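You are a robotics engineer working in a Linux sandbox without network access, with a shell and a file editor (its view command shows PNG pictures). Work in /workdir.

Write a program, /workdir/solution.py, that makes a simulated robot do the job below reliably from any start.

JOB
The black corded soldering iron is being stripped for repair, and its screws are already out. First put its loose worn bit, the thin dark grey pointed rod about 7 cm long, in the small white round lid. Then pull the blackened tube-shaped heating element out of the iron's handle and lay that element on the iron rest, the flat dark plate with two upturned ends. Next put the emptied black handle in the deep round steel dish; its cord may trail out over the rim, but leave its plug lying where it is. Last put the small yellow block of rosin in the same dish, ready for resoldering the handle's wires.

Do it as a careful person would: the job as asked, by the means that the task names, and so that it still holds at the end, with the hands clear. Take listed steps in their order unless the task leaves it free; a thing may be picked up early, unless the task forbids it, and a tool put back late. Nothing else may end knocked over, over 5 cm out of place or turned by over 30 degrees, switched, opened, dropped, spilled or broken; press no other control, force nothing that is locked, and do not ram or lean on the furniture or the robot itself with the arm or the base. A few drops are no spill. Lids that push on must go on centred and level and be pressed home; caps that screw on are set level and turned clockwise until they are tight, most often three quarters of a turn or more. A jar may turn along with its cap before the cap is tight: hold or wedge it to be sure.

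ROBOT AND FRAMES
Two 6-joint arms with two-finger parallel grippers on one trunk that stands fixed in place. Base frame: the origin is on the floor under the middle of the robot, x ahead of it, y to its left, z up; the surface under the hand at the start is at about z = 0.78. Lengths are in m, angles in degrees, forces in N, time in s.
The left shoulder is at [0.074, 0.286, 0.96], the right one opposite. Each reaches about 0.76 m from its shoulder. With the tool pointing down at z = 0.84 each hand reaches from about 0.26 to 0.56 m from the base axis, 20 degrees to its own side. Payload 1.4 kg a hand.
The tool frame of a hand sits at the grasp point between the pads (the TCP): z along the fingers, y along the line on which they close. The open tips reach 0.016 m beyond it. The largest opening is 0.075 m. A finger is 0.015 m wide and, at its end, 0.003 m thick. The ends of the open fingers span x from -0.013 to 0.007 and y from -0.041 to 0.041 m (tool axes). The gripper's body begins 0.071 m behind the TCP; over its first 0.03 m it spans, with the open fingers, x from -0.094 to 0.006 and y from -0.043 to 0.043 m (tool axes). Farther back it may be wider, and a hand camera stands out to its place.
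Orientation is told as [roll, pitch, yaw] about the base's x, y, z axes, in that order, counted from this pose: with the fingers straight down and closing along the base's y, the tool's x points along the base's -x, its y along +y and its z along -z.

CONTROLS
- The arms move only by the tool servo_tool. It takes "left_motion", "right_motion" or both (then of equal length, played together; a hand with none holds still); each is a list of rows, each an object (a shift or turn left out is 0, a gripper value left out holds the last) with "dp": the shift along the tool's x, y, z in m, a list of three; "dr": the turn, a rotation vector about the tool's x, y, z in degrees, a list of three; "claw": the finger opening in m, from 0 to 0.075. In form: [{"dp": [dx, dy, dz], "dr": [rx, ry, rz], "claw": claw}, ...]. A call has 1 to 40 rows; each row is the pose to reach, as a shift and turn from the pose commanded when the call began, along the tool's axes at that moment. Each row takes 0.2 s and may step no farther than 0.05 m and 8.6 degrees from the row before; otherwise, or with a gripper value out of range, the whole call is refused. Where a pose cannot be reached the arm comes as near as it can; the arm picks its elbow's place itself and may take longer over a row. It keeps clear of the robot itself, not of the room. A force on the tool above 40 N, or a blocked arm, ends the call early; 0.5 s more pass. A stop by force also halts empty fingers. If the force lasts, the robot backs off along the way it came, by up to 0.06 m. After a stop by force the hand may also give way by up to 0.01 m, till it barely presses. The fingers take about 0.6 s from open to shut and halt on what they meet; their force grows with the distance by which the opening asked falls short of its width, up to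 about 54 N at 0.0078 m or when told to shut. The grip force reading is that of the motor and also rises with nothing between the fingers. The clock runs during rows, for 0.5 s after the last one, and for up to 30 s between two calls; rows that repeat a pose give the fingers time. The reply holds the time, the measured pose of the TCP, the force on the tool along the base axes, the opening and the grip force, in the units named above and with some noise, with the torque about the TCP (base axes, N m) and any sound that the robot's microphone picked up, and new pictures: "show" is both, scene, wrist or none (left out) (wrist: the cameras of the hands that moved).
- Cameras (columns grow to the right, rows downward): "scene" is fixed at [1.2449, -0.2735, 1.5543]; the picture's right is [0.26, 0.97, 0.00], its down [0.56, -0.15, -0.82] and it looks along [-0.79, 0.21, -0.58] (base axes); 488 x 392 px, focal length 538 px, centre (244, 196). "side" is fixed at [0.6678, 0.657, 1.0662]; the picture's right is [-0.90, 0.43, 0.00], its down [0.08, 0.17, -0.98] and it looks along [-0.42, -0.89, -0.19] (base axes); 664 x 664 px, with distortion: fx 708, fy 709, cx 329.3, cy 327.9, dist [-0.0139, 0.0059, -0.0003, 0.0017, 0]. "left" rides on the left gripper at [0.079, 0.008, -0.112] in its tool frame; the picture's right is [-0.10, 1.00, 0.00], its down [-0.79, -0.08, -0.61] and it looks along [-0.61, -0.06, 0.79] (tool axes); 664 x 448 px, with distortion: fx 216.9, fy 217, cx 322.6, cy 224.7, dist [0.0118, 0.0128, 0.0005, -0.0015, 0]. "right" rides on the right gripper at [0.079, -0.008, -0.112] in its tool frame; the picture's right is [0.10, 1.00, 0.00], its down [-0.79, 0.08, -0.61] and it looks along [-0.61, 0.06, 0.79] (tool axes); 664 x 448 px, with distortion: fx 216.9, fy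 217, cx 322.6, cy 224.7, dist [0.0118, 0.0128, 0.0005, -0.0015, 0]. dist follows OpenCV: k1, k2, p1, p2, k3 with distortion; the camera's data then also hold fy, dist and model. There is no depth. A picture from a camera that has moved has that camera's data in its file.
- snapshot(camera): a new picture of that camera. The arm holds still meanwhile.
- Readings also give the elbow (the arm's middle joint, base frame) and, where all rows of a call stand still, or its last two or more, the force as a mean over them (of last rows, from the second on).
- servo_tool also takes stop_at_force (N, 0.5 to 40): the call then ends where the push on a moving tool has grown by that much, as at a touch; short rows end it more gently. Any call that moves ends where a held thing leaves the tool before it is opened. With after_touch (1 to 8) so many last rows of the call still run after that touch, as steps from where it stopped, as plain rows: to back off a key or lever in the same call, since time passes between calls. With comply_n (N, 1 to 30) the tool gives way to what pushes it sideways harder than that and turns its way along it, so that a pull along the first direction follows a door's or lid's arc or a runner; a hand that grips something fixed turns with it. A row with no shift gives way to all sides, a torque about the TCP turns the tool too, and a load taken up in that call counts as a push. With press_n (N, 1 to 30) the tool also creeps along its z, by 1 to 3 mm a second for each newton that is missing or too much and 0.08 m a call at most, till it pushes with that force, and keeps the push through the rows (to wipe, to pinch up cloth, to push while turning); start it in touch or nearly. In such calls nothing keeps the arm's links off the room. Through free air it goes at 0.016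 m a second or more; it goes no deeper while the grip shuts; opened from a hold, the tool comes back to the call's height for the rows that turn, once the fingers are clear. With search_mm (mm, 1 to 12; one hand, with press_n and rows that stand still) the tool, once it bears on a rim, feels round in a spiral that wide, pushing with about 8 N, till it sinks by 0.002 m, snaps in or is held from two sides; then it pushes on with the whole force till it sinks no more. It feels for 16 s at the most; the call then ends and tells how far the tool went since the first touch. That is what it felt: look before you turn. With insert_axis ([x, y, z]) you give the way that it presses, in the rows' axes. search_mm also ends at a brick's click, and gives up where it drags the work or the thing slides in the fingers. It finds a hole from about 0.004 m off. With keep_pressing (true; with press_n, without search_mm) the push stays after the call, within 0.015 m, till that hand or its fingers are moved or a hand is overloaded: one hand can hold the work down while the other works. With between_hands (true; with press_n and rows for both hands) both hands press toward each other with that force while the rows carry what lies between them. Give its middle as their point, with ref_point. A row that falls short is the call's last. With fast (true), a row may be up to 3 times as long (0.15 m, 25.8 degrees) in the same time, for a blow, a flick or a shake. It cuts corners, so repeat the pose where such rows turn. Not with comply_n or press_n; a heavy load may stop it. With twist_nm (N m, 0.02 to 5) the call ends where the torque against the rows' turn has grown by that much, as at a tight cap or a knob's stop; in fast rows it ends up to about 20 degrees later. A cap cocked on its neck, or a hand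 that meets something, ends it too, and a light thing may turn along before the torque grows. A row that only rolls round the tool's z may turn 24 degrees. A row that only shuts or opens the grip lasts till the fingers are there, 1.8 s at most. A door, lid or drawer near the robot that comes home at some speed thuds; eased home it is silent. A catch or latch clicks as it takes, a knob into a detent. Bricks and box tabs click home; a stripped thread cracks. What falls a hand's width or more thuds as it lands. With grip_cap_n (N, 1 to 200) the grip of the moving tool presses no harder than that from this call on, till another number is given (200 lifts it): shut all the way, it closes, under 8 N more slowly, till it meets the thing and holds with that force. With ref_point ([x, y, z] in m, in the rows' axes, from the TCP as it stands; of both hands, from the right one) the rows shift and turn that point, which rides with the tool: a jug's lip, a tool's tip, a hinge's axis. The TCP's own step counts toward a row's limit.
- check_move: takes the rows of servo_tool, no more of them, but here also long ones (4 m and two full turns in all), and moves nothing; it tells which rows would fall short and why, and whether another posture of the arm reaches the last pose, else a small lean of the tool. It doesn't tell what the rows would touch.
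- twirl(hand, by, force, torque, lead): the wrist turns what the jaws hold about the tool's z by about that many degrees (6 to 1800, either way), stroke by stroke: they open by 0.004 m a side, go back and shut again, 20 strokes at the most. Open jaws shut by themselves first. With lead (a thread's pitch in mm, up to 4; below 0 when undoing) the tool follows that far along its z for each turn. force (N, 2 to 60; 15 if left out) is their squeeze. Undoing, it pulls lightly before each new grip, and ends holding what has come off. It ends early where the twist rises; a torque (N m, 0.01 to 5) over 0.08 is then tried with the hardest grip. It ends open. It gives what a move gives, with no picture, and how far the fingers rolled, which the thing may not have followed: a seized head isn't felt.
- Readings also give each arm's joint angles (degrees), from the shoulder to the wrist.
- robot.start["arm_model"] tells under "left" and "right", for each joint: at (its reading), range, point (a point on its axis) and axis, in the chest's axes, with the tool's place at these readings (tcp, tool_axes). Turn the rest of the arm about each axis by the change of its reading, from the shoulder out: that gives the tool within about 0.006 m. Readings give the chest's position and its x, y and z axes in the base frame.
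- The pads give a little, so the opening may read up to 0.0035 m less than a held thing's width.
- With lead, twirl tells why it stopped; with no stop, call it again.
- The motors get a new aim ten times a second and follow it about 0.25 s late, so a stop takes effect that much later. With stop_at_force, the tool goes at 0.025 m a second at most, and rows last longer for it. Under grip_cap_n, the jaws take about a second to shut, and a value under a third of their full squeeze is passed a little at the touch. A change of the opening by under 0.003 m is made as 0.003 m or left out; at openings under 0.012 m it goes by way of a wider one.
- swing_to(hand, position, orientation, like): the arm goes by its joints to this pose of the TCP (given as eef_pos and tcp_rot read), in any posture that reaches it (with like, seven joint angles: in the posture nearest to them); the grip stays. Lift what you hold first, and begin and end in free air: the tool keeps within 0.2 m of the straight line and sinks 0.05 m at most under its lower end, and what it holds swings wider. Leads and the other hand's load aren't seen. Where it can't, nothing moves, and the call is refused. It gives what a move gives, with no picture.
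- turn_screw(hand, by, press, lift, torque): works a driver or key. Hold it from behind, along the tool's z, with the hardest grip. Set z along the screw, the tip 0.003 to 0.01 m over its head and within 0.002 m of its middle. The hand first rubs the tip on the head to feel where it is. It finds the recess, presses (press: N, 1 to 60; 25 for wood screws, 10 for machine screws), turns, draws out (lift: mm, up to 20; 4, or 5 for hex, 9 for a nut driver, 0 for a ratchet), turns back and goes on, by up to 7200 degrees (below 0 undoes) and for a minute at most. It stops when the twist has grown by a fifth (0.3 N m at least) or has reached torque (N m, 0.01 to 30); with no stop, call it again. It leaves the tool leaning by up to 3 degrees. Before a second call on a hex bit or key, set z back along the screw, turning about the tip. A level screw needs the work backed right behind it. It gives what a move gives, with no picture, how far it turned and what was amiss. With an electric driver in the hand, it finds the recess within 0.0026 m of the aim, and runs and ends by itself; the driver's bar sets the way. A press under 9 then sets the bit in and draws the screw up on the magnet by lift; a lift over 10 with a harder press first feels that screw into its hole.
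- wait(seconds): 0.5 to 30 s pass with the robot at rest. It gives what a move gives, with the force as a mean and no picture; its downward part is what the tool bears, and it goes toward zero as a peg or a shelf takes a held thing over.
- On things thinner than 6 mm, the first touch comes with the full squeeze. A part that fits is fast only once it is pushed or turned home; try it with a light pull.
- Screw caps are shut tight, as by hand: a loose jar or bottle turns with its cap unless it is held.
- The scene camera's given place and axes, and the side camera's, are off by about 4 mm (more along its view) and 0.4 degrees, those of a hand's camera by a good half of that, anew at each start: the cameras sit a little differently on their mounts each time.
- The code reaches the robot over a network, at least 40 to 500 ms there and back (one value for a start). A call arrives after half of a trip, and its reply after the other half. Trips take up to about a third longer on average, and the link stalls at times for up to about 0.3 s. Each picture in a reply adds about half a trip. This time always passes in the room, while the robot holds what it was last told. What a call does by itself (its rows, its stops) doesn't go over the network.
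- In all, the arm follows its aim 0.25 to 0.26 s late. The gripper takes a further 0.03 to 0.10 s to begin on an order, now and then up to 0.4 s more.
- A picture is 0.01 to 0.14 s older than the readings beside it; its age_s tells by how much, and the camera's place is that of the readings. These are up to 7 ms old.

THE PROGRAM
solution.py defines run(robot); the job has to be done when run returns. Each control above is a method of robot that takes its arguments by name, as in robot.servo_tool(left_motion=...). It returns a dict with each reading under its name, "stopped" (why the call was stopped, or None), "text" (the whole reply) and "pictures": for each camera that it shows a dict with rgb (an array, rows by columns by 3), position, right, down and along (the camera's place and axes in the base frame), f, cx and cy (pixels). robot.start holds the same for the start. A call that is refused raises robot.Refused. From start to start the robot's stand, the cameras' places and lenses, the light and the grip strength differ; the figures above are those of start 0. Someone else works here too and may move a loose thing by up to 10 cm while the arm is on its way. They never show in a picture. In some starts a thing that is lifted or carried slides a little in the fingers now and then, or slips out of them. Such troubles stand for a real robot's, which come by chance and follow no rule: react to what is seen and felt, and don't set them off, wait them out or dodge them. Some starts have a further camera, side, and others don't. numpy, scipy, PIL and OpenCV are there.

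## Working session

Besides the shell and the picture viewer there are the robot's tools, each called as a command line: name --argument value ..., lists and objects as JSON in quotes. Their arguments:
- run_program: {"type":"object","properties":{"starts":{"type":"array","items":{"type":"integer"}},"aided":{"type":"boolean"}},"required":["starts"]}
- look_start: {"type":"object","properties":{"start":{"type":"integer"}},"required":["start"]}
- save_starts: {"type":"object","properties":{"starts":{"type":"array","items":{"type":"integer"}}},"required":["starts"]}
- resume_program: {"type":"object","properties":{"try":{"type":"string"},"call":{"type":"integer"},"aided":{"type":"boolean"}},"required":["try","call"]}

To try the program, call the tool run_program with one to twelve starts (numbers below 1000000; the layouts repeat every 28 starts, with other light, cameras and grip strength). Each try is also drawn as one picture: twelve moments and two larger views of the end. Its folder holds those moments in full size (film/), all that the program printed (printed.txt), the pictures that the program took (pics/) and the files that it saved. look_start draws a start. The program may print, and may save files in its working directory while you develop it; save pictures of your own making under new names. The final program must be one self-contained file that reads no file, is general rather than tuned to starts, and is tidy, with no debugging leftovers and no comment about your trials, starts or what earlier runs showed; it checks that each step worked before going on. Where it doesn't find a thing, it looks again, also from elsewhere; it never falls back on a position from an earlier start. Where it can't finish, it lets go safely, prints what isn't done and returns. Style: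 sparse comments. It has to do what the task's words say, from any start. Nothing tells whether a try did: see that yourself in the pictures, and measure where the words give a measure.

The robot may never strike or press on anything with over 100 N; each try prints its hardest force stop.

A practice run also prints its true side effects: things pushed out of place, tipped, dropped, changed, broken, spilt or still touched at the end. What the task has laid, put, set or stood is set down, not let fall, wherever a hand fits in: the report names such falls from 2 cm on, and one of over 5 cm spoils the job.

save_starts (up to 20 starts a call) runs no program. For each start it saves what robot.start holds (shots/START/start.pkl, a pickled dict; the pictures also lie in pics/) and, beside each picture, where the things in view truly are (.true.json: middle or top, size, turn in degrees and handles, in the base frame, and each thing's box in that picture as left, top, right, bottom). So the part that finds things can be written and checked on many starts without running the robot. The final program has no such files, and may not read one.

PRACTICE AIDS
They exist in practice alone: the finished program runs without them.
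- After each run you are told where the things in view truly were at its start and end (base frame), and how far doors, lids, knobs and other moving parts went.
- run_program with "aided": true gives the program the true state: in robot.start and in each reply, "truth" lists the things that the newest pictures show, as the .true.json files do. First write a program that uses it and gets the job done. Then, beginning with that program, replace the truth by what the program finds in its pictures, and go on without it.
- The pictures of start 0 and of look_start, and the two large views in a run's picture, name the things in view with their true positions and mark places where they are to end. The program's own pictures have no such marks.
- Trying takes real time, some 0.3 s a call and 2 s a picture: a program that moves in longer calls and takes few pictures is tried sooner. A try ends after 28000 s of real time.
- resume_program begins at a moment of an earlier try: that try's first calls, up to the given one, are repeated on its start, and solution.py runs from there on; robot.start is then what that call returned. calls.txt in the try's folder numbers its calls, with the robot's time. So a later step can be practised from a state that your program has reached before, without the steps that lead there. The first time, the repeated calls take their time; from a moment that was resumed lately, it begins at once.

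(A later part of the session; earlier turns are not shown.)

run_program --starts '[3,4,5,6]' --aided true

```text
start 3: the program ran to its end; ended at 554 s after 311 calls; force stops 0; side effects: none; picture: runs/007_start3/film.png
truly, at the start (base frame, m): old soldering bit middle [0.346, 0.05, 0.783], turned -90.0 degrees; cloudy tub lid middle [0.54, 0.17, 0.785], turned -90.0 degrees; soldering iron middle [0.375, -0.041, 0.796], turned 58.0 degrees; steel parts dish middle [0.58, -0.01, 0.801], turned -90.0 degrees; block of rosin middle [0.3, -0.13, 0.788], turned -90.0 degrees; iron heating element middle [0.461, -0.094, 0.803], turned 58.0 degrees; soldering iron cord middle [0.468, -0.199, 0.773]; soldering iron rest middle [0.43, 0.27, 0.8], turned -90.0 degrees
truly, at the end (base frame, m): old soldering bit middle [0.539, 0.172, 0.787], turned -90.0 degrees; cloudy tub lid middle [0.54, 0.17, 0.785], turned -90.0 degrees; soldering iron middle [0.388, -0.104, 0.799], turned 161.0 degrees; steel parts dish middle [0.58, -0.01, 0.801], turned -90.0 degrees; block of rosin middle [0.298, -0.132, 0.788], turned -89.0 degrees; iron heating element middle [0.435, 0.27, 0.796], turned -90.0 degrees; soldering iron rest middle [0.43, 0.27, 0.8], turned -90.0 degrees; soldering iron cord middle [0.525, -0.273, 0.736]; spare heating element middle [0.578, 0.409, 0.793], turned 60.0 degrees; new pointed soldering bit middle [0.586, 0.35, 0.783], turned -90.0 degrees; stick of solder middle [0.59, 0.47, 0.782], turned -84.0 degrees; fan capacitor middle [0.676, 0.171, 0.849], turned -90.0 degrees; spare fuse carrier middle [0.683, 0.36, 0.787], turned -80.0 degrees; mains transformer middle [0.67, 0.177, 0.81], turned -79.0 degrees
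truly, parts that move: amplifier treble knob turns from -135 (shut) to 135 (open) degrees: -0 at the start, -0 to -0 on the way, -0 at the end; amplifier bass knob turns from -135 (shut) to 135 (open) degrees: -0 at the start, -0 to -0 on the way, -0 at the end; amplifier volume knob turns from -135 (shut) to 135 (open) degrees: -0 at the start, -0 to -0 on the way, -0 at the end; test bulb switch turns from -11 (shut) to 11 (open) degrees: -11 at the start, -11 to -11 on the way, -11 at the end; bench drawer slides from 0 (shut) to 320 (open) mm: 0 at the start, 0 to 0 on the way, 0 at the end; steel pliers jaw turns from 0 (shut) to 32 (open) degrees: 0 at the start, 0 to 0 on the way, 0 at the end
, -109.8] F=[-0.7, -0.1, -2.1] w=35.3  miss=[ 0.3  0.2 -0.8]
     look[286] left shift=[ 0.5  0.1 -1.3] 0.1deg keys=19
     look[286] right shift=[ 0.1 -0.  -0.3] 0.1deg keys=19
== pick element
GRASP element 3.83 left [8.6 0.  7.3] [ 4.2 -0.  -9.1] 0.013
   [289] t=516.8 left rows=2 pos=[ 389.7 -100.5  855.6] rot=[4.2, -17.4, -109.0] F=[4.1, -4.8, 0.9] w=38.4  miss=[0.3 0.3 3. ]
     look[290] left shift=[-0.2 -0.1  0.8] 0.1deg keys=19
   [293] t=522.4 left rows=6 pos=[ 389.6 -100.3  818.3] rot=[4.3, -17.5, -109.4] F=[0.3, -0.9, 1.4] w=38.4  miss=[ 0.1  0.2 -0.6]
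     look[294] left shift=[-0.2 -0.1  0.5] 0.1deg keys=19
   [297] t=527.3 left rows=3 pos=[387.5 -99.7 803.9] rot=[3.7, -17.0, -110.0] F=[-5.1, 5.3, 0.2] w=38.4  miss=[-1.8  0.7 -2.6]
   [298] t=528.7 left rows=2 pos=[388.2 -99.8 804.3] rot=[4.0, -17.1, -110.0] F=[-1.8, 1.6, -0.3] w=38.4  miss=[-1.1  0.6 -2.2]
   [299] t=529.8 left rows=1 pos=[388.7 -99.4 805.9] rot=[4.0, -17.1, -109.9] F=[-1.5, 1.8, -0.8] w=38.4  miss=[-0.6  1.  -0.6]
     look[300] left shift=[-0.1  0.2 -0.7] 0.1deg keys=19
       element [394.1 -77.9 793.5] h=-105 s=-7 err=[ -40.9 -347.9   -2.5] [0.53] 
   [303] t=534.7 left rows=2 pos=[ 391.6 -101.6  806.8] rot=[4.2, -17.8, -107.0] F=[-3.1, 3.6, -1.3] w=38.4  miss=[-0.1 -0.6 -0.5]
   [304] t=536.2 left rows=3 pos=[ 392.  -103.4  809.3] rot=[4.5, -17.9, -107.2] F=[1.3, -1.3, 0.3] w=24.3 
Setback: the fingers did not close on the element.
== wind_up
== recover
   [305] t=537.4 left rows=1 pos=[ 392.  -103.4  809.3] rot=[4.5, -17.9, -107.2] F=[1.0, -2.3, 0.1] w=24.3  miss=[ 0. -0. -0.]
   [305] t=537.4 right rows=1 pos=[ 288.1 -318.3  975.8] rot=[-0.3, -3.5, 1.2] F=[0.4, -0.7, 0.1] w=74.9  miss=[0. 0. 0.]
   [306] t=538.9 left rows=3 pos=[ 392.  -103.2  809.4] rot=[4.5, -17.9, -107.2] F=[-2.3, 3.8, -0.3] w=35.3 
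   [307] t=541.9 left rows=10 pos=[ 392.2 -103.3  868.8] rot=[4.6, -17.9, -107.2] F=[-0.9, 0.3, -1.8] w=35.3  miss=[ 0.2 -0.1 -0.4]
     look[308] left shift=[ 0.7 -0.  -0.6] 0.1deg keys=19
     look[308] right shift=[-0.  -0.   0.2] 0.0deg keys=19
       element [396.4 -80.2 793.5] h=-108 s=-7 err=[ -38.6 -350.2   -2.5] [0.5] 
       handle [ 388.9 -103.   796. ] h=72 s=4 err=[ 0.9  1.  -3. ] [0.65, 0.65] 
   [311] t=554.2 left rows=37 pos=[295.9 317.6 979.6] rot=[2.4, -3.4, -1.0] F=[-0.2, -0.7, -2.3] w=35.3  miss=[ 0.7 -0.5  1.2]
Not done: the heating element is not on the rest; the handle is not in the dish; the rosin is not in the dish.
cpu 88 calls 312 pictures 198

start 4: the program ran to its end; ended at 513 s after 297 calls; force stops 2, the hardest at 57 N; side effects: none; picture: runs/007_start4/film.png
truly, at the start (base frame, m): old soldering bit middle [0.296, 0.0, 0.783], turned -90.0 degrees; cloudy tub lid middle [0.49, 0.12, 0.785], turned -90.0 degrees; soldering iron middle [0.325, -0.091, 0.796], turned 58.0 degrees; steel parts dish middle [0.53, -0.06, 0.801], turned -90.0 degrees; block of rosin middle [0.25, -0.18, 0.788], turned -90.0 degrees; iron heating element middle [0.411, -0.144, 0.803], turned 58.0 degrees; soldering iron cord middle [0.418, -0.249, 0.773]; soldering iron rest middle [0.38, 0.22, 0.8], turned -90.0 degrees; fan capacitor middle [0.626, 0.121, 0.849], turned -90.0 degrees; mains transformer middle [0.62, 0.127, 0.81], turned -79.0 degrees; new pointed soldering bit middle [0.536, 0.3, 0.783], turned -90.0 degrees; spare heating element middle [0.528, 0.359, 0.793], turned 60.0 degrees
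truly, at the end (base frame, m): old soldering bit middle [0.489, 0.121, 0.787], turned -90.0 degrees; cloudy tub lid middle [0.489, 0.12, 0.785], turned -90.0 degrees; soldering iron middle [0.528, -0.065, 0.819], turned 91.0 degrees; steel parts dish middle [0.53, -0.061, 0.801], turned -91.0 degrees; block of rosin middle [0.53, -0.022, 0.802], turned -91.0 degrees; iron heating element middle [0.383, 0.218, 0.796], turned -90.0 degrees; soldering iron rest middle [0.38, 0.22, 0.8], turned -90.0 degrees; soldering iron cord middle [0.453, -0.25, 0.778]; spare heating element middle [0.528, 0.359, 0.793], turned 60.0 degrees; new pointed soldering bit middle [0.536, 0.3, 0.783], turned -90.0 degrees; stick of solder middle [0.54, 0.42, 0.782], turned -84.0 degrees; spare fuse carrier middle [0.633, 0.31, 0.787], turned -80.0 degrees; fan capacitor middle [0.626, 0.121, 0.849], turned -90.0 degrees; mains transformer middle [0.62, 0.127, 0.81], turned -79.0 degrees; tin of nuts middle [0.485, 0.65, 0.8], turned -90.0 degrees; amplifier bass knob middle [0.69, 0.319, 0.826], turned to -0.0 degrees (shut -135.0, open 135.0)
truly, parts that move: amplifier treble knob turns from -135 (shut) to 135 (open) degrees: -0 at the start, -0 to -0 on the way, -0 at the end; amplifier bass knob turns from -135 (shut) to 135 (open) degrees: -0 at the start, -0 to -0 on the way, -0 at the end
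6 err=[-3.2  2.5  0. ] [0.51, 0.44] 
       HELD rosin [524.  -28.3 816.3] h=-0 s=-1 err=[-2.   0.7  1.3] [0.64, 0.64] in_hand [-0.8  0.  11.6] -0.0
   [278] t=476.8 right rows=6 pos=[521.  -32.1 820.9] rot=[3.2, -33.5, 84.9] F=[12.5, 5.5, -1.0] w=34.2  miss=[ -3.5  -5.3 -11.3]
   [279] t=478.0 right rows=2 pos=[522.9 -28.5 820.4] rot=[2.4, -34.0, 85.4] F=[6.3, 2.4, 1.6] w=34.2  miss=[-1.7 -1.7 -2. ]
   [280] t=479.1 right rows=1 pos=[523.3 -27.8 820.6] rot=[2.2, -34.2, 85.5] F=[2.3, 0.3, -1.1] w=34.2  miss=[-1.3 -1.  -1.8]
   [281] t=480.1 right rows=1 pos=[523.2 -27.4 820.7] rot=[2.1, -34.3, 85.7] F=[1.2, 0.5, -1.2] w=34.2  miss=[-1.4 -0.6 -1.7]
     look[282] right shift=[-0.2 -0.4  0.1] 0.1deg keys=19
       element [383.3 219.2 795.5] h=-180 s=-7 err=[ 0.3  1.2 -0.5] [0.39, 0.29, 0.26, 0.2, 0.3, 0.31, 0.2] 
       handle [528.2 -63.2 819. ] h=3 s=-5 err=[0.2 1.8 0. ] [0.38, 0.05, 0.16, 0.09, 0.09, 0.12, 0.12] 
       HELD rosin [527.2 -23.2 803.6] h=-0 s=-0 err=[-1.8 -0.2 -0.4] [0.71, 0.71] in_hand [ 0.5  0.  13. ] 0.0
   [285] t=488.6 right rows=16 pos=[524.9 -24.2 818.8] rot=[1.6, -25.1, 85.4] F=[1.7, 1.6, 2.1] w=34.2  miss=[-0.7 -1.  -0.9]
   [286] t=489.7 right rows=1 pos=[524.9 -24.1 818.6] rot=[1.4, -24.9, 85.6] F=[-1.1, -0.7, 3.0] w=34.2  miss=[-0.7 -0.9  1.1]
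   [287] t=490.8 right rows=1 pos=[524.8 -23.7 818.7] rot=[1.0, -24.5, 86.4] F=[-8.1, -4.4, 1.7] w=34.2  miss=[-0.8 -0.5  1.2]
   [288] t=492.0 right rows=2 pos=[525.3 -24.4 819.2] rot=[0.7, -24.8, 86.4] F=[7.4, 2.4, 4.1] w=34.2 
   [289] t=493.8 right rows=3 pos=[525.5 -26.3 816.2] rot=[0.6, -25.0, 86.3] F=[11.1, 4.7, 0.9] w=45.2 
   [290] t=497.7 right rows=15 pos=[525.2 -27.3 870.7] rot=[0.6, -24.7, 86.3] F=[-6.6, -3.0, -0.6] w=45.2  miss=[-0.7 -1.2 -5.6]
     look[291] right shift=[-2.2  1.   0. ] 0.2deg keys=19
       element [383.4 219.1 795.5] h=-179 s=-7 err=[ 0.4  1.1 -0.5] [0.39, 0.3, 0.26, 0.21, 0.22, 0.18, 0.39] 
       rosin [527.7 -19.3 802. ] h=3 s=0 err=[-2.3  2.7  0. ] [0.69] 
== review
   [294] t=510.0 right rows=39 pos=[ 287.5 -314.4  977.3] rot=[1.5, -1.4, -4.5] F=[4.8, 0.7, 0.4] w=45.2  miss=[-1.2 -1.1  1. ]
     look[295] left shift=[ 0.6  0.1 -0.2] 1.0deg keys=19
     look[295] right shift=[-3.3  9.3 -4.8] 1.1deg keys=19
       element [379.5 219.5 795.5] h=-180 s=-7 err=[-3.5  1.5 -0.5] [0.43, 0.25, 0.32, 0.25, 0.43, 0.26, 0.23] 
       rosin [528.9 -21.3 802. ] h=-1 s=0 err=[-1.1  0.7  0. ] [0.73] 
== wind_up
All four steps are done.
cpu 77 calls 298 pictures 173

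start 5: the program ran to its end; ended at 287 s after 194 calls; force stops 0; side effects: none; picture: runs/007_start5/film.png
truly, at the start (base frame, m): old soldering bit middle [0.346, 0.0, 0.783], turned -90.0 degrees; cloudy tub lid middle [0.54, 0.12, 0.785], turned -90.0 degrees; soldering iron middle [0.375, -0.091, 0.796], turned 58.0 degrees; steel parts dish middle [0.58, -0.06, 0.801], turned -90.0 degrees; block of rosin middle [0.3, -0.18, 0.788], turned -90.0 degrees; iron heating element middle [0.461, -0.144, 0.803], turned 58.0 degrees; soldering iron cord middle [0.468, -0.249, 0.773]; soldering iron rest middle [0.43, 0.22, 0.8], turned -90.0 degrees
truly, at the end (base frame, m): old soldering bit middle [0.538, 0.12, 0.787], turned -90.0 degrees; cloudy tub lid middle [0.539, 0.12, 0.785], turned -90.0 degrees; soldering iron middle [0.58, -0.069, 0.819], turned 107.0 degrees; steel parts dish middle [0.58, -0.06, 0.801], turned -90.0 degrees; block of rosin middle [0.562, -0.036, 0.802], turned -54.0 degrees; iron heating element middle [0.431, 0.218, 0.796], turned -90.0 degrees; soldering iron rest middle [0.43, 0.22, 0.8], turned -90.0 degrees; soldering iron cord middle [0.512, -0.27, 0.779]; spare heating element middle [0.578, 0.359, 0.793], turned 60.0 degrees; new pointed soldering bit middle [0.586, 0.3, 0.783], turned -90.0 degrees; stick of solder middle [0.59, 0.42, 0.782], turned -84.0 degrees; spare fuse carrier middle [0.683, 0.31, 0.787], turned -80.0 degrees; fan capacitor middle [0.676, 0.121, 0.849], turned -90.0 degrees
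truly, parts that move: amplifier treble knob turns from -135 (shut) to 135 (open) degrees: -0 at the start, -0 to -0 on the way, -0 at the end; amplifier bass knob turns from -135 (shut) to 135 (open) degrees: -0 at the start, -0 to -0 on the way, -0 at the end; amplifier volume knob turns from -135 (shut) to 135 (open) degrees: -0 at the start, -0 to -0 on the way, -0 at the end
 w=33.8  miss=[1.  0.  5.2]
     look[171] left shift=[-3.3  3.   2.3] 0.5deg keys=14
       element [430.  219.7 795.5] h=179 s=-7 err=[-1.   1.7 -0.5] [0.35, 0.2, 0.27, 0.21, 0.23, 0.24, 0.4] UNSURE
       HELD rosin [557.7 -28.2 848.1] h=36 s=-0 err=[-0.3  2.8  1.1] [0.57, 0.57] in_hand [ 0.4  0.  11.2] -0.0
   [174] t=258.7 left rows=9 pos=[557.2 -21.5 827.6] rot=[-3.3, -34.7, -51.7] F=[2.2, -2.2, -0.9] w=33.8  miss=[-2.5  0.7 -4.1]
     look[175] left shift=[ 0.5 -0.4 -0.2] 0.1deg keys=14
       element [430.  219.7 795.5] h=179 s=-7 err=[-1.   1.7 -0.5] [0.36, 0.2, 0.2, 0.26, 0.24, 0.19, 0.4] UNSURE
       HELD rosin [557.3 -28.7 821.8] h=36 s=-0 err=[0.3 3.3 1.8] [0.6, 0.6] in_hand [-0.3 -0.  10.3] -0.0
   [178] t=263.8 left rows=8 pos=[558.7 -23.1 813.4] rot=[-2.7, -32.4, -52.1] F=[1.6, -1.7, -0.5] w=33.8  miss=[-0.2 -1.3  0.2]
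     look[179] left shift=[0.9 2.8 0. ] 0.3deg keys=14
       element [430.  219.7 795.5] h=179 s=-7 err=[-1.   1.7 -0.5] [0.35, 0.21, 0.22, 0.29, 0.23, 0.24, 0.11] UNSURE
       HELD rosin [559.5 -26.5 806. ] h=36 s=0 err=[-0.5  4.5  1. ] [0.62, 0.62] in_hand [ 1.3  0.  10.5] -0.0
   [182] t=269.1 left rows=9 pos=[561.6 -25.7 810.2] rot=[-2.5, -35.8, -52.2] F=[6.2, -2.9, 0.8] w=33.8  miss=[ 2.4 -0.2  3. ]
   [183] t=269.9 left rows=1 pos=[560.6 -27.  810.2] rot=[-2.5, -36.1, -52.4] F=[7.2, -3.7, 0.9] w=33.8  miss=[ 1.3 -1.4  3. ]
   [184] t=270.9 left rows=2 pos=[560.9 -27.  809.5] rot=[-2.9, -36.2, -52.1] F=[-7.1, 3.9, 1.2] w=33.8  miss=[ 1.6 -1.4  2.3]
   [185] t=271.8 left rows=1 pos=[560.8 -27.5 809.8] rot=[-2.9, -36.1, -52.1] F=[-11.7, 6.5, -0.2] w=33.8 
   [186] t=273.0 left rows=3 pos=[560.9 -28.2 810.5] rot=[-2.9, -36.3, -52.2] F=[-1.7, 1.5, 0.2] w=44.8 
   [187] t=275.6 left rows=10 pos=[561.9 -27.8 864.3] rot=[-3.2, -36.0, -52.0] F=[-1.7, 0.5, -2.2] w=44.8  miss=[ 1.5  0.1 -6.4]
     look[188] left shift=[-0.8 -1.2 -0.3] 0.2deg keys=14
       element [430.  219.7 795.5] h=179 s=-7 err=[-1.   1.7 -0.5] [0.34, 0.21, 0.21, 0.25, 0.23, 0.25, 0.2] UNSURE
       handle [579.8 -64.4 819. ] h=17 s=-5 err=[-0.2  4.6  0. ] [0.56, 0.57] 
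       rosin [561.9 -32.  802. ] h=37 s=0 err=[-0.1  4.   0. ] [0.75, 0.75] 
== review
   [191] t=285.1 left rows=30 pos=[295.3 313.6 986. ] rot=[-1.5, 1.8, 1.0] F=[3.0, -0.2, 1.4] w=44.8  miss=[ 1.6 -1.  -1.8]
     look[192] left shift=[ 5.5 -1.7  8. ] 1.0deg keys=15
     look[192] right shift=[ 0.7  3.  -2.1] 1.0deg keys=16
== wind_up
All four steps are done.
cpu 59 calls 195 pictures 117

start 6: the program ran to its end; ended at 403 s after 230 calls; force stops 0; side effects: none; picture: runs/007_start6/film.png
truly, at the start (base frame, m): old soldering bit middle [0.346, 0.1, 0.783], turned -90.0 degrees; cloudy tub lid middle [0.54, 0.22, 0.785], turned -90.0 degrees; soldering iron middle [0.375, 0.009, 0.796], turned 58.0 degrees; steel parts dish middle [0.58, 0.04, 0.801], turned -90.0 degrees; block of rosin middle [0.3, -0.08, 0.788], turned -90.0 degrees; iron heating element middle [0.461, -0.044, 0.803], turned 58.0 degrees; soldering iron cord middle [0.468, -0.149, 0.773]; soldering iron rest middle [0.43, 0.32, 0.8], turned -90.0 degrees; fan capacitor middle [0.676, 0.221, 0.849], turned -90.0 degrees; mains transformer middle [0.67, 0.227, 0.81], turned -79.0 degrees; new pointed soldering bit middle [0.586, 0.4, 0.783], turned -90.0 degrees
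truly, at the end (base frame, m): old soldering bit middle [0.539, 0.221, 0.787], turned -90.0 degrees; cloudy tub lid middle [0.538, 0.22, 0.785], turned -90.0 degrees; soldering iron middle [0.58, 0.031, 0.819], turned 108.0 degrees; steel parts dish middle [0.58, 0.04, 0.801], turned -90.0 degrees; block of rosin middle [0.567, 0.07, 0.802], turned -66.0 degrees; iron heating element middle [0.433, 0.323, 0.796], turned -89.0 degrees; soldering iron rest middle [0.43, 0.32, 0.8], turned -90.0 degrees; soldering iron cord middle [0.513, -0.17, 0.779]; new pointed soldering bit middle [0.586, 0.4, 0.783], turned -90.0 degrees; spare heating element middle [0.578, 0.459, 0.793], turned 60.0 degrees; stick of solder middle [0.59, 0.52, 0.782], turned -84.0 degrees; fan capacitor middle [0.676, 0.221, 0.849], turned -90.0 degrees; mains transformer middle [0.67, 0.227, 0.81], turned -79.0 degrees; spare fuse carrier middle [0.683, 0.41, 0.787], turned -80.0 degrees
truly, parts that move: amplifier treble knob turns from -135 (shut) to 135 (open) degrees: -0 at the start, -0 to -0 on the way, -0 at the end; amplifier bass knob turns from -135 (shut) to 135 (open) degrees: -0 at the start, -0 to -0 on the way, -0 at the end
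. ] [0.46, 0.57] 
       HELD rosin [566.   70.4 844. ] h=24 s=0 err=[-1.  -1.6  1. ] [0.63, 0.63] in_hand [ 0.5  0.  10.7] 0.0
   [207] t=361.7 left rows=12 pos=[563.5  66.4 856.6] rot=[4.3, -31.9, -69.7] F=[8.0, -3.4, -0.7] w=34.2  miss=[-0.7  0.4 -4.2]
   [208] t=363.4 left rows=4 pos=[565.8  66.1 842.9] rot=[5.0, -32.7, -70.0] F=[-1.1, 0.3, 1.7] w=34.2  miss=[1.5 0.1 1.4]
     look[209] left shift=[-1.8 -1.9 -0. ] 0.3deg keys=15
       handle [579.7  30.3 819. ] h=17 s=-5 err=[-0.3 -0.7  0. ] [0.42, 0.22, 0.14, 0.18, 0.25, 0.22, 0.1] 
       HELD rosin [564.5  67.  827.2] h=24 s=0 err=[-0.5 -2.   1.2] [0.69, 0.69] in_hand [-0.6  0.  10.6] 0.0
   [212] t=371.0 left rows=10 pos=[566.8  67.3 844.5] rot=[4.5, -28.0, -69.5] F=[-13.0, 5.9, -1.4] w=34.2  miss=[-0.1 -0.2  1.8]
   [213] t=372.9 left rows=5 pos=[566.6  65.7 825.2] rot=[4.7, -28.1, -69.7] F=[0.7, -0.2, 2.6] w=34.2  miss=[-0.4 -1.7  2.2]
   [214] t=374.0 left rows=1 pos=[565.8  68.  821.6] rot=[4.0, -27.7, -69.1] F=[-1.4, 1.0, 0.9] w=34.2  miss=[-1.2  0.6 -1.4]
   [215] t=375.1 left rows=1 pos=[566.9  66.9 822.3] rot=[4.2, -27.5, -69.2] F=[-2.8, 2.0, 0.0] w=34.2  miss=[-0.1 -0.5 -0.7]
     look[216] left shift=[1.8 1.8 0.5] 0.3deg keys=15
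       HELD rosin [565.4  72.6 804.4] h=24 s=-0 err=[-1.6 -0.4 -0.6] [0.68, 0.68] in_hand [ 1.9 -0.  11.9] 0.0
   [219] t=381.1 left rows=8 pos=[567.3  62.8 820.9] rot=[4.2, -24.5, -69.4] F=[-8.4, 4.2, -0.6] w=34.2  miss=[ 0.3 -0.1  2.7]
   [220] t=382.2 left rows=1 pos=[567.5  62.8 820. ] rot=[4.2, -24.1, -69.4] F=[-8.3, 3.4, 0.1] w=34.2  miss=[ 0.5 -0.1  1.7]
   [221] t=383.3 left rows=1 pos=[567.6  62.8 820.1] rot=[4.2, -24.2, -69.4] F=[-4.2, 2.1, 0.1] w=34.2  miss=[ 0.6 -0.1  1.8]
   [222] t=384.8 left rows=3 pos=[568.   63.  818.7] rot=[4.3, -24.2, -69.4] F=[2.4, -1.1, -0.5] w=45.1 
   [223] t=388.7 left rows=15 pos=[569.1  62.5 882.9] rot=[4.6, -24.5, -69.5] F=[-7.5, 3.0, -0.8] w=45.1  miss=[ 0.4 -0.2  4.1]
     look[224] left shift=[-2.4  0.9 -1.4] 0.1deg keys=15
       rosin [566.9  67.7 802. ] h=24 s=0 err=[-0.1 -2.3  0. ] [0.7, 0.7] 
== review
   [227] t=399.8 left rows=34 pos=[292.1 318.2 974.4] rot=[0.7, -3.8, -2.0] F=[3.4, -0.4, 1.0] w=45.1  miss=[-2.2 -1.2 -0.4]
     look[228] left shift=[ 2.7 -5.4 -5.5] 1.1deg keys=15
     look[228] right shift=[ 5.6 -1.6  6.7] 0.9deg keys=16
       handle [580.9  30.7 819. ] h=18 s=-5 err=[ 0.9 -0.3  0. ] [0.38, 0.14, 0.41, 0.12, 0.15, 0.12, 0.13] 
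== wind_up
All four steps are done.
cpu 60 calls 231 pictures 132
```

```bash
cd /workdir && ls runs && wc -l dev/src/*.py && cat dev/src/a_base.py dev/src/b_view.py
```

```text
003_start0
004_start42
005_start1
006_start0
006_start1
006_start2
007_start3
007_start4
007_start5
007_start6
  186 dev/src/a_base.py
  195 dev/src/b_view.py
  220 dev/src/c_shapes.py
  275 dev/src/d_rig.py
  117 dev/src/e_plan.py
  139 dev/src/f_scene.py
  361 dev/src/g_job.py
 1493 total
"""Strip a soldering iron: bit to the lid, element to the rest, handle and rosin to the dish.

The hand cameras are located from the grain of the bench, which also gives the true pose of each
hand. Things are found by fitting their outlines, and are looked at again before and after each move.
"""
import collections
import functools
import itertools
import operator

import cv2
import numpy as np
from scipy.ndimage import maximum_filter1d, uniform_filter1d
from scipy.spatial import ConvexHull, cKDTree
from scipy.spatial.transform import Rotation

BENCH = 0.78
PLATFORM_FRONT, PLATFORM_TOP = 0.162, 0.9
UP = np.array([0.0, 0.0, 1.0])
DOWN_TOOL = np.diag([-1.0, 1.0, -1.0])
SIDES = {"left": 1, "right": -1}
FULL_OPEN = 0.075
TIP_CORNERS = np.array([[0.005, 0.0, 0.016], [-0.0055, 0.0, 0.016]])
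COST, SCORE = operator.itemgetter(0), operator.itemgetter(1)


class Setback(Exception):
    """A step did not work out and may be tried again."""


# ---------------------------------------------------------------- geometry

def turn(vector):
    return Rotation.from_rotvec(vector).as_matrix()


def turn_of(matrix):
    return Rotation.from_matrix(matrix).as_rotvec()


def about(axis, degrees):
    return turn(np.eye(3)["xyz".index(axis)] * np.radians(degrees))


def frame(position=(0, 0, 0), rotation=np.eye(3)):
    pose = np.eye(4)
    pose[:3, :3], pose[:3, 3] = rotation, position
    return pose


def frame_of_axes(position, axes):
    u, _, v = np.linalg.svd(np.array(axes, float).T)
    return frame(position, u @ v)


def inverse(pose):
    return frame(-pose[:3, :3].T @ pose[:3, 3], pose[:3, :3].T)


def moved(pose, points):
    """Points carried by a pose, or by each pose of a stack."""
    return np.asarray(points) @ np.swapaxes(pose[..., :3, :3], -1, -2) + (pose[:, None, :3, 3] if pose.ndim > 2 else pose[:3, 3])


def shifted(pose, by):
    pose = pose.copy()
    pose[..., :3, 3] += by
    return pose


def nudged(pose, twist):
    return frame(pose[:3, 3] + twist[:3], turn(twist[3:]) @ pose[:3, :3])


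def twist_between(a, b):
    return np.r_[b[:3, 3] - a[:3, 3], turn_of(b[:3, :3] @ a[:3, :3].T)]


def apart(a, b):
    """Distance in metres and angle in degrees between two poses."""
    twist = twist_between(a, b)
    return np.linalg.norm(twist[:3]), np.degrees(np.linalg.norm(twist[3:]))


def differ(a, b, distance, degrees):
    return bool((np.array(apart(a, b)) > (distance, degrees)).any())


def flat_gap(a, b):
    return np.linalg.norm(a[..., :2, 3] - b[..., :2, 3], axis=-1)


def heading(pose):
    return np.degrees(np.arctan2(pose[1, 0], pose[0, 0]))


def skew(v):
    return np.cross(np.eye(3), np.asarray(v)[..., None, :])


def tool_pose(position, yaw=0.0, lean=0.0):
    """Fingers down, leaning forward by `lean` towards the heading `yaw`."""
    return frame(position, about("z", yaw) @ about("y", -lean) @ DOWN_TOOL)


def box(xs, ys, zs):
    return np.array(list(itertools.product(xs, ys, zs)), float)


def hand_parts(opening):
    """Convex pieces of a gripper in its tool frame, fingers first."""
    blade = [(0.007, 0.016, 0.003), (-0.005, 0.016, 0.003), (-0.05, -0.035, 0.012),
             (0.009, -0.058, 0.028), (-0.05, -0.058, 0.028)]
    heel = [(-0.05, -0.035, 0.012), (-0.092, -0.05, 0.02), (-0.092, -0.07, 0.028),
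            (0.009, -0.07, 0.028), (0.009, -0.056, 0.028)]
    parts = [np.array([[x, side * (opening / 2 + y), z] for x, z, thick in corners for y in (0, thick)])
             for corners in (blade, heel) for side in (1, -1)]
    return parts + [box((-0.094, 0.009), (-0.047, 0.047), (-0.06, -0.088)),
                    box((-0.09, -0.012), (-0.03, 0.03), (-0.08, -0.2))]


CAMERA_PARTS = [box((-0.015, 0.08), (-0.01, 0.01), (-0.117, -0.127)),
                box((0.072, 0.103), (-0.02, 0.02), (-0.107, -0.139))]


class Chain:
    """Kinematics of one arm, for many poses at a time."""

    JOINTS = [0, 1, 3, 4, 5, 6]

    def __init__(self, model, reading):
        chest = frame_of_axes(reading["chest position"], reading["chest axes"])
        pick = lambda key: np.array(model[key], float)[self.JOINTS]
        self.at, self.range = np.radians(pick("at")), np.radians(pick("range"))
        self.points = moved(chest, pick("point"))
        self.axes = pick("axis") @ chest[:3, :3].T
        self.axes /= np.linalg.norm(self.axes, axis=1)[:, None]
        self.tool = chest @ frame_of_axes(model["tcp"], model["tool_axes"])

    def forward(self, q):
        """Tool poses, Jacobians and the points and axes of the joints."""
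        q = np.atleast_2d(q)
        pose = np.tile(np.eye(4), (len(q), 1, 1))
        points, axes = [], []
        for i, (point, axis) in enumerate(zip(self.points, self.axes)):
            points.append(pose[:, :3, :3] @ point + pose[:, :3, 3])
            axes.append(pose[:, :3, :3] @ axis)
            step = np.tile(np.eye(4), (len(q), 1, 1))
            step[:, :3, :3] = turn(np.outer(q[:, i] - self.at[i], axis))
            step[:, :3, 3] = point - step[:, :3, :3] @ point
            pose = pose @ step
        pose = pose @ self.tool
        points, axes = np.stack(points, 1), np.stack(axes, 1)
        jacobian = np.concatenate([np.cross(axes, pose[:, None, :3, 3] - points), axes], 2)
        return pose, jacobian.transpose(0, 2, 1), points, axes

    def guess(self, poses):
        reach = poses[:, :2, 3] - self.points[0, :2]
        bearing = np.arctan2(reach[:, 1], reach[:, 0])
        yaw = np.arctan2(-poses[:, 0, 1], poses[:, 1, 1])
        q = np.tile(np.radians([0, 20, 95, 50, 90, 0]), (len(poses), 1))
        q[:, 0] = bearing * np.sign(self.axes[0, 2])
        q[:, 5] = ((bearing - yaw + np.pi) % (2 * np.pi) - np.pi) * np.sign(self.axes[0, 2])
        return q

    def solve(self, poses, seed=None):
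        """Joint angles for the poses, regardless of their limits, and whether each pose is met."""
        poses = np.reshape(poses, (-1, 4, 4))
        q = self.guess(poses) if seed is None else np.array(np.broadcast_to(seed, (len(poses), 6)))
        for _ in range(20):
            now, jacobian, _, _ = self.forward(q)
            error = np.c_[poses[:, :3, 3] - now[:, :3, 3],
                          turn_of(poses[:, :3, :3] @ now[:, :3, :3].transpose(0, 2, 1))]
            met = np.abs(error).max(1) < 1e-4
            if met.all():
                break
            back = jacobian.transpose(0, 2, 1)
            step = np.linalg.solve(back @ jacobian + 1e-5 * np.eye(6), back @ error[..., None])[..., 0]
            q += step / np.maximum(1, np.abs(step).max(1, keepdims=True) / 0.4)
        return q, met

    def margin(self, q):
        """Degrees left to the nearest joint limit; a nearly straight elbow counts as one."""
        low = self.range[:, 0].copy()
        low[2] = np.radians(22)
        return np.degrees(np.minimum(q - low, self.range[:, 1] - q).min(-1))


# ---------------------------------------------------------------- pictures and the bench's grain

MAP_ORIGIN = np.array([0.10, -0.52])
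MAP_SIZE = (752, 1184)
MAP_STEP = 0.001
CELL = 8


def map_points(index, height=0.0):
    xy = MAP_ORIGIN + np.asarray(index) * MAP_STEP
    return np.concatenate([xy, np.full(xy.shape[:-1] + (1,), BENCH + height)], -1)


def blur(image, sigma):
    return cv2.GaussianBlur(image, (0, 0), sigma)


def disc(radius):
    return cv2.getStructuringElement(cv2.MORPH_ELLIPSE, (2 * radius + 1,) * 2)


def sample(image, pixels, border=0.0):
    """Bilinear look-up at an array of (column, row) positions."""
    flat = np.clip(pixels, -9, 9000).astype(np.float32).reshape(-1, 2)
    count = len(flat)
    grid = np.resize(flat, (count // 1024 + 1, 1024, 2))
    values = cv2.remap(image, grid, None, cv2.INTER_LINEAR, borderValue=border)
    return values.reshape((-1,) + image.shape[2:])[:count].reshape(pixels.shape[:-1] + image.shape[2:])


class View:
    """One picture, with the pose of its camera as told and as found."""

    def __init__(self, camera, picture):
        self.camera, self.picture = camera, picture
        self.rgb = np.ascontiguousarray(picture["rgb"])
        self.focal = np.array([picture["f"], picture.get("fy", picture["f"])])
        self.centre = np.array([picture["cx"], picture["cy"]]) - 0.5
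        self.dist = np.array(picture.get("dist", np.zeros(5)), float)
        self.told = frame_of_axes(picture["position"], [picture[k] for k in ("right", "down", "along")])
        self.pose = self.told.copy()
        self.clear = np.ones(self.rgb.shape[:2], np.uint8)
        self.clear_for = {}
        self.located, self.joints = False, None

    def log_colour(self):
        return np.log(blur(self.rgb.astype(np.float32), 0.6) + 15)

    def pixels(self, local):
        x, y = np.moveaxis(local[..., :2] / np.maximum(local[..., 2:], 1e-3), -1, 0)
        k1, k2, p1, p2, k3 = self.dist
        r2 = np.minimum(x * x + y * y, 6)
        gain = 1 + r2 * (k1 + r2 * (k2 + r2 * k3))
        bent = np.stack([x * gain + 2 * p1 * x * y + p2 * (r2 + 2 * x * x),
                         y * gain + 2 * p2 * x * y + p1 * (r2 + 2 * y * y)], -1)
        return np.clip(bent * self.focal + self.centre, -5000, 5000)

    def local(self, points):
        return (points - self.pose[:3, 3]) @ self.pose[:3, :3]

    def project(self, points):
        return self.pixels(self.local(points))

    def cover(self, parts, margin=0):
        """Mask of the pixels that convex parts (points in the base frame) cover."""
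        mask = np.zeros(self.clear.shape, np.uint8)
        for part in parts:
            local = self.local(part)
            if local[:, 2].min() < 0.02:
                pairs = np.array(list(itertools.combinations(local, 2)))
                local = np.concatenate([pairs[:, 0] + t * (pairs[:, 1] - pairs[:, 0]) for t in np.linspace(0, 1, 9)])
                local = local[local[:, 2] > 0.02]
            if len(local) > 2:
                cv2.fillConvexPoly(mask, cv2.convexHull(np.round(self.pixels(local)).astype(np.int32)), 1)
        return cv2.dilate(mask, disc(margin)) if margin else mask

    def plan_view(self, height=0.0, shrink=1):
        """Pixel positions of the map's points at a height over the bench, and the pixels a millimetre there."""
        rows, columns = (np.arange(n // CELL) * CELL + (CELL - 1) / 2 for n in MAP_SIZE)
        local = self.local(map_points(np.stack(np.meshgrid(rows, columns, indexing="ij"), -1), height))
        pixels = self.pixels(local).astype(np.float32)
        slope = np.stack([np.gradient(pixels, axis=0), np.gradient(pixels, axis=1)], -1) / CELL
        size, area = (slope ** 2).sum((2, 3)), np.abs(np.linalg.det(slope))
        detail = np.sqrt(np.maximum(size - np.sqrt(np.maximum(size ** 2 - 4 * area ** 2, 0)), 0) / 2)
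        detail[local[..., 2] < 0.01] = 0
        return cv2.resize(pixels, (MAP_SIZE[1] // shrink, MAP_SIZE[0] // shrink)), detail

    def rectify(self):
        """Lay the grain of the bench out flat, as the present pose sees it."""
        pixels, self.detail = self.plan_view()
        r, g, b = np.moveaxis(blur(self.rgb.astype(np.float32), 1.5) + 8, -1, 0)
        light = (r + g + b) / 3
        bench = (light > 50) & (light < 255) & ((2 * r > 1.08 * (g + b)) | (light > 150)) & (g - b < 0.25 * light)
        bench = cv2.erode(bench.astype(np.uint8) & self.clear, disc(2))
        seen = cv2.remap(bench, pixels, None, cv2.INTER_NEAREST) * (cv2.resize(self.detail, MAP_SIZE[::-1]) > 0.22)
        seen = seen.astype(np.float32)
        grey = cv2.remap(np.log(self.rgb[..., :2].astype(np.float32).mean(2) + 20), pixels, None, cv2.INTER_CUBIC)
        mean = lambda image, sigma: blur(image * seen, sigma) / (blur(seen, sigma) + 1e-6)
        grain = (mean(grey, 1) - mean(grey, 4)) * seen
        self.grain = (np.clip(grain / (np.sqrt(mean(grain ** 2, 6)) + 0.004), -2.5, 2.5) * 50 + 128.5).astype(np.uint8)
        self.seen = cv2.resize(seen, self.detail.shape[::-1], interpolation=cv2.INTER_AREA)
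        self.rectified_at = self.pose.copy()

    def on_bench(self, rays):
        """Where rays meet the bench, and how that changes with the camera's pose."""
        way = rays @ self.pose[:3, :3].T
        reach = way * ((BENCH - self.pose[2, 3]) / way[:, 2:])
        flatten = np.concatenate([np.tile(np.eye(2), (len(way), 1, 1)), -(way[:, :2] / way[:, 2:])[..., None]], 2)
        return self.pose[:2, 3] + reach[:, :2], np.concatenate([flatten, -flatten @ skew(reach)], 2)


class Link:
    """Spots of the bench's grain that two views share."""

    HALF = 16

    def __init__(self, a, b, reach):
        self.a, self.b = a, b
        shared = cv2.blur(a.seen, (4, 4)) * cv2.blur(b.seen, (4, 4)) > 0.55
        stride = int(np.clip(np.sqrt(shared.sum() / 130), 1, 4))
        spots = np.argwhere(shared[::stride, ::stride]) * stride * CELL
        pairs = np.array([p for p in (self.match(i, j, reach) for i, j in spots) if p]).reshape(-1, 4)
        self.count = 0
        if len(pairs) < 16:
            return
        _, agree = cv2.findHomography(pairs[:, :2].copy(), pairs[:, 2:].copy(), cv2.RANSAC, 1.2 + reach / 35)
        if agree is None or agree.sum() < max(16, 0.3 * len(pairs)):
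            return
        pairs = pairs[agree[:, 0] > 0]
        self.count = len(pairs)
        self.rays_a = moved(inverse(a.rectified_at), map_points(pairs[:, :2]))
        self.rays_b = moved(inverse(b.rectified_at), map_points(pairs[:, 2:]))
        cells = tuple((pairs[:, :2] // CELL).astype(int).T)
        coarse = [0.2 / np.maximum(v.detail[cells], 0.2) for v in (a, b)]
        self.sigma = MAP_STEP * np.sqrt(0.06 + coarse[0] ** 2 + coarse[1] ** 2) / self.heights()

    def heights(self):
        return self.a.pose[2, 3] + self.b.pose[2, 3] - 2 * BENCH

    def match(self, i, j, reach):
        half = self.HALF
        if not (half <= i < MAP_SIZE[0] - half and half <= j < MAP_SIZE[1] - half):
            return None
        top, left = max(i - half - reach, 0), max(j - half - reach, 0)
        c = cv2.matchTemplate(self.b.grain[top:i + half + reach + 1, left:j + half + reach + 1],
                              self.a.grain[i - half:i + half + 1, j - half:j + half + 1], cv2.TM_CCOEFF_NORMED)
        _, best, _, (v, u) = cv2.minMaxLoc(c)
        if best < 0.4 or not (0 < u < c.shape[0] - 1 and 0 < v < c.shape[1] - 1):
            return None
        c = c[u - 1:u + 2, v - 1:v + 2]
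        cross = (c[0, 0] + c[2, 2] - c[0, 2] - c[2, 0]) / 4
        bend = np.array([[c[0, 1] + c[2, 1] - 2 * best, cross], [cross, c[1, 0] + c[1, 2] - 2 * best]])
        if np.linalg.eigvalsh(bend)[1] > -0.012:
            return None
        du, dv = -np.linalg.solve(bend, [(c[2, 1] - c[0, 1]) / 2, (c[1, 2] - c[1, 0]) / 2])
        return i, j, top + half + u + du, left + half + v + dv

    def equations(self, robust):
        """Weighted misfits and their Jacobian by both poses; they do not change with the map's scale."""
        (at_a, by_a), (at_b, by_b) = self.a.on_bench(self.rays_a), self.b.on_bench(self.rays_b)
        misfit, jacobian = at_a - at_b, np.concatenate([by_a, -by_b], 2)
        jacobian[:, :, [2, 8]] -= misfit[..., None] / self.heights()
        weight = 1 / (self.sigma * self.heights())
        if robust:
            weight = weight / np.sqrt(1 + (misfit ** 2).sum(1) * weight ** 2 / 4)
        return (misfit * weight[:, None]).ravel(), (jacobian * weight[:, None, None]).reshape(-1, 12)


def adjust(views, links, prior):
    """Move the views so that their links agree; `prior` gives further misfits and their Jacobian."""
    slot = {view: 6 * i for i, view in enumerate(views)}
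    size = 6 * len(views)
    for step in range(6):
        misfit, jacobian = prior(views)
        normal, pull = np.zeros((size + 6, size + 6)), np.zeros(size + 6)
        normal[:size, :size], pull[:size] = jacobian.T @ jacobian, jacobian.T @ misfit
        for link in links:
            misfit, jacobian = link.equations(robust=step > 1)
            index = np.concatenate([slot.get(v, size) + np.arange(6) for v in (link.a, link.b)])
            normal[np.ix_(index, index)] += jacobian.T @ jacobian
            pull[index] += jacobian.T @ misfit
        for view, twist in zip(views, -np.linalg.solve(normal[:size, :size], pull[:size]).reshape(-1, 6)):
            view.pose = nudged(view.pose, twist)


def best_partners(view, others, count):
    shared = lambda o: (o.seen * view.seen * np.minimum(np.minimum(o.detail, view.detail), 0.8) ** 2).sum()
    return sorted((o for o in others if o is not view), key=shared, reverse=True)[:count]


def link_up(view, partners, reach):
    return [link for link in (Link(view, other, reach) for other in partners) if link.count]
```

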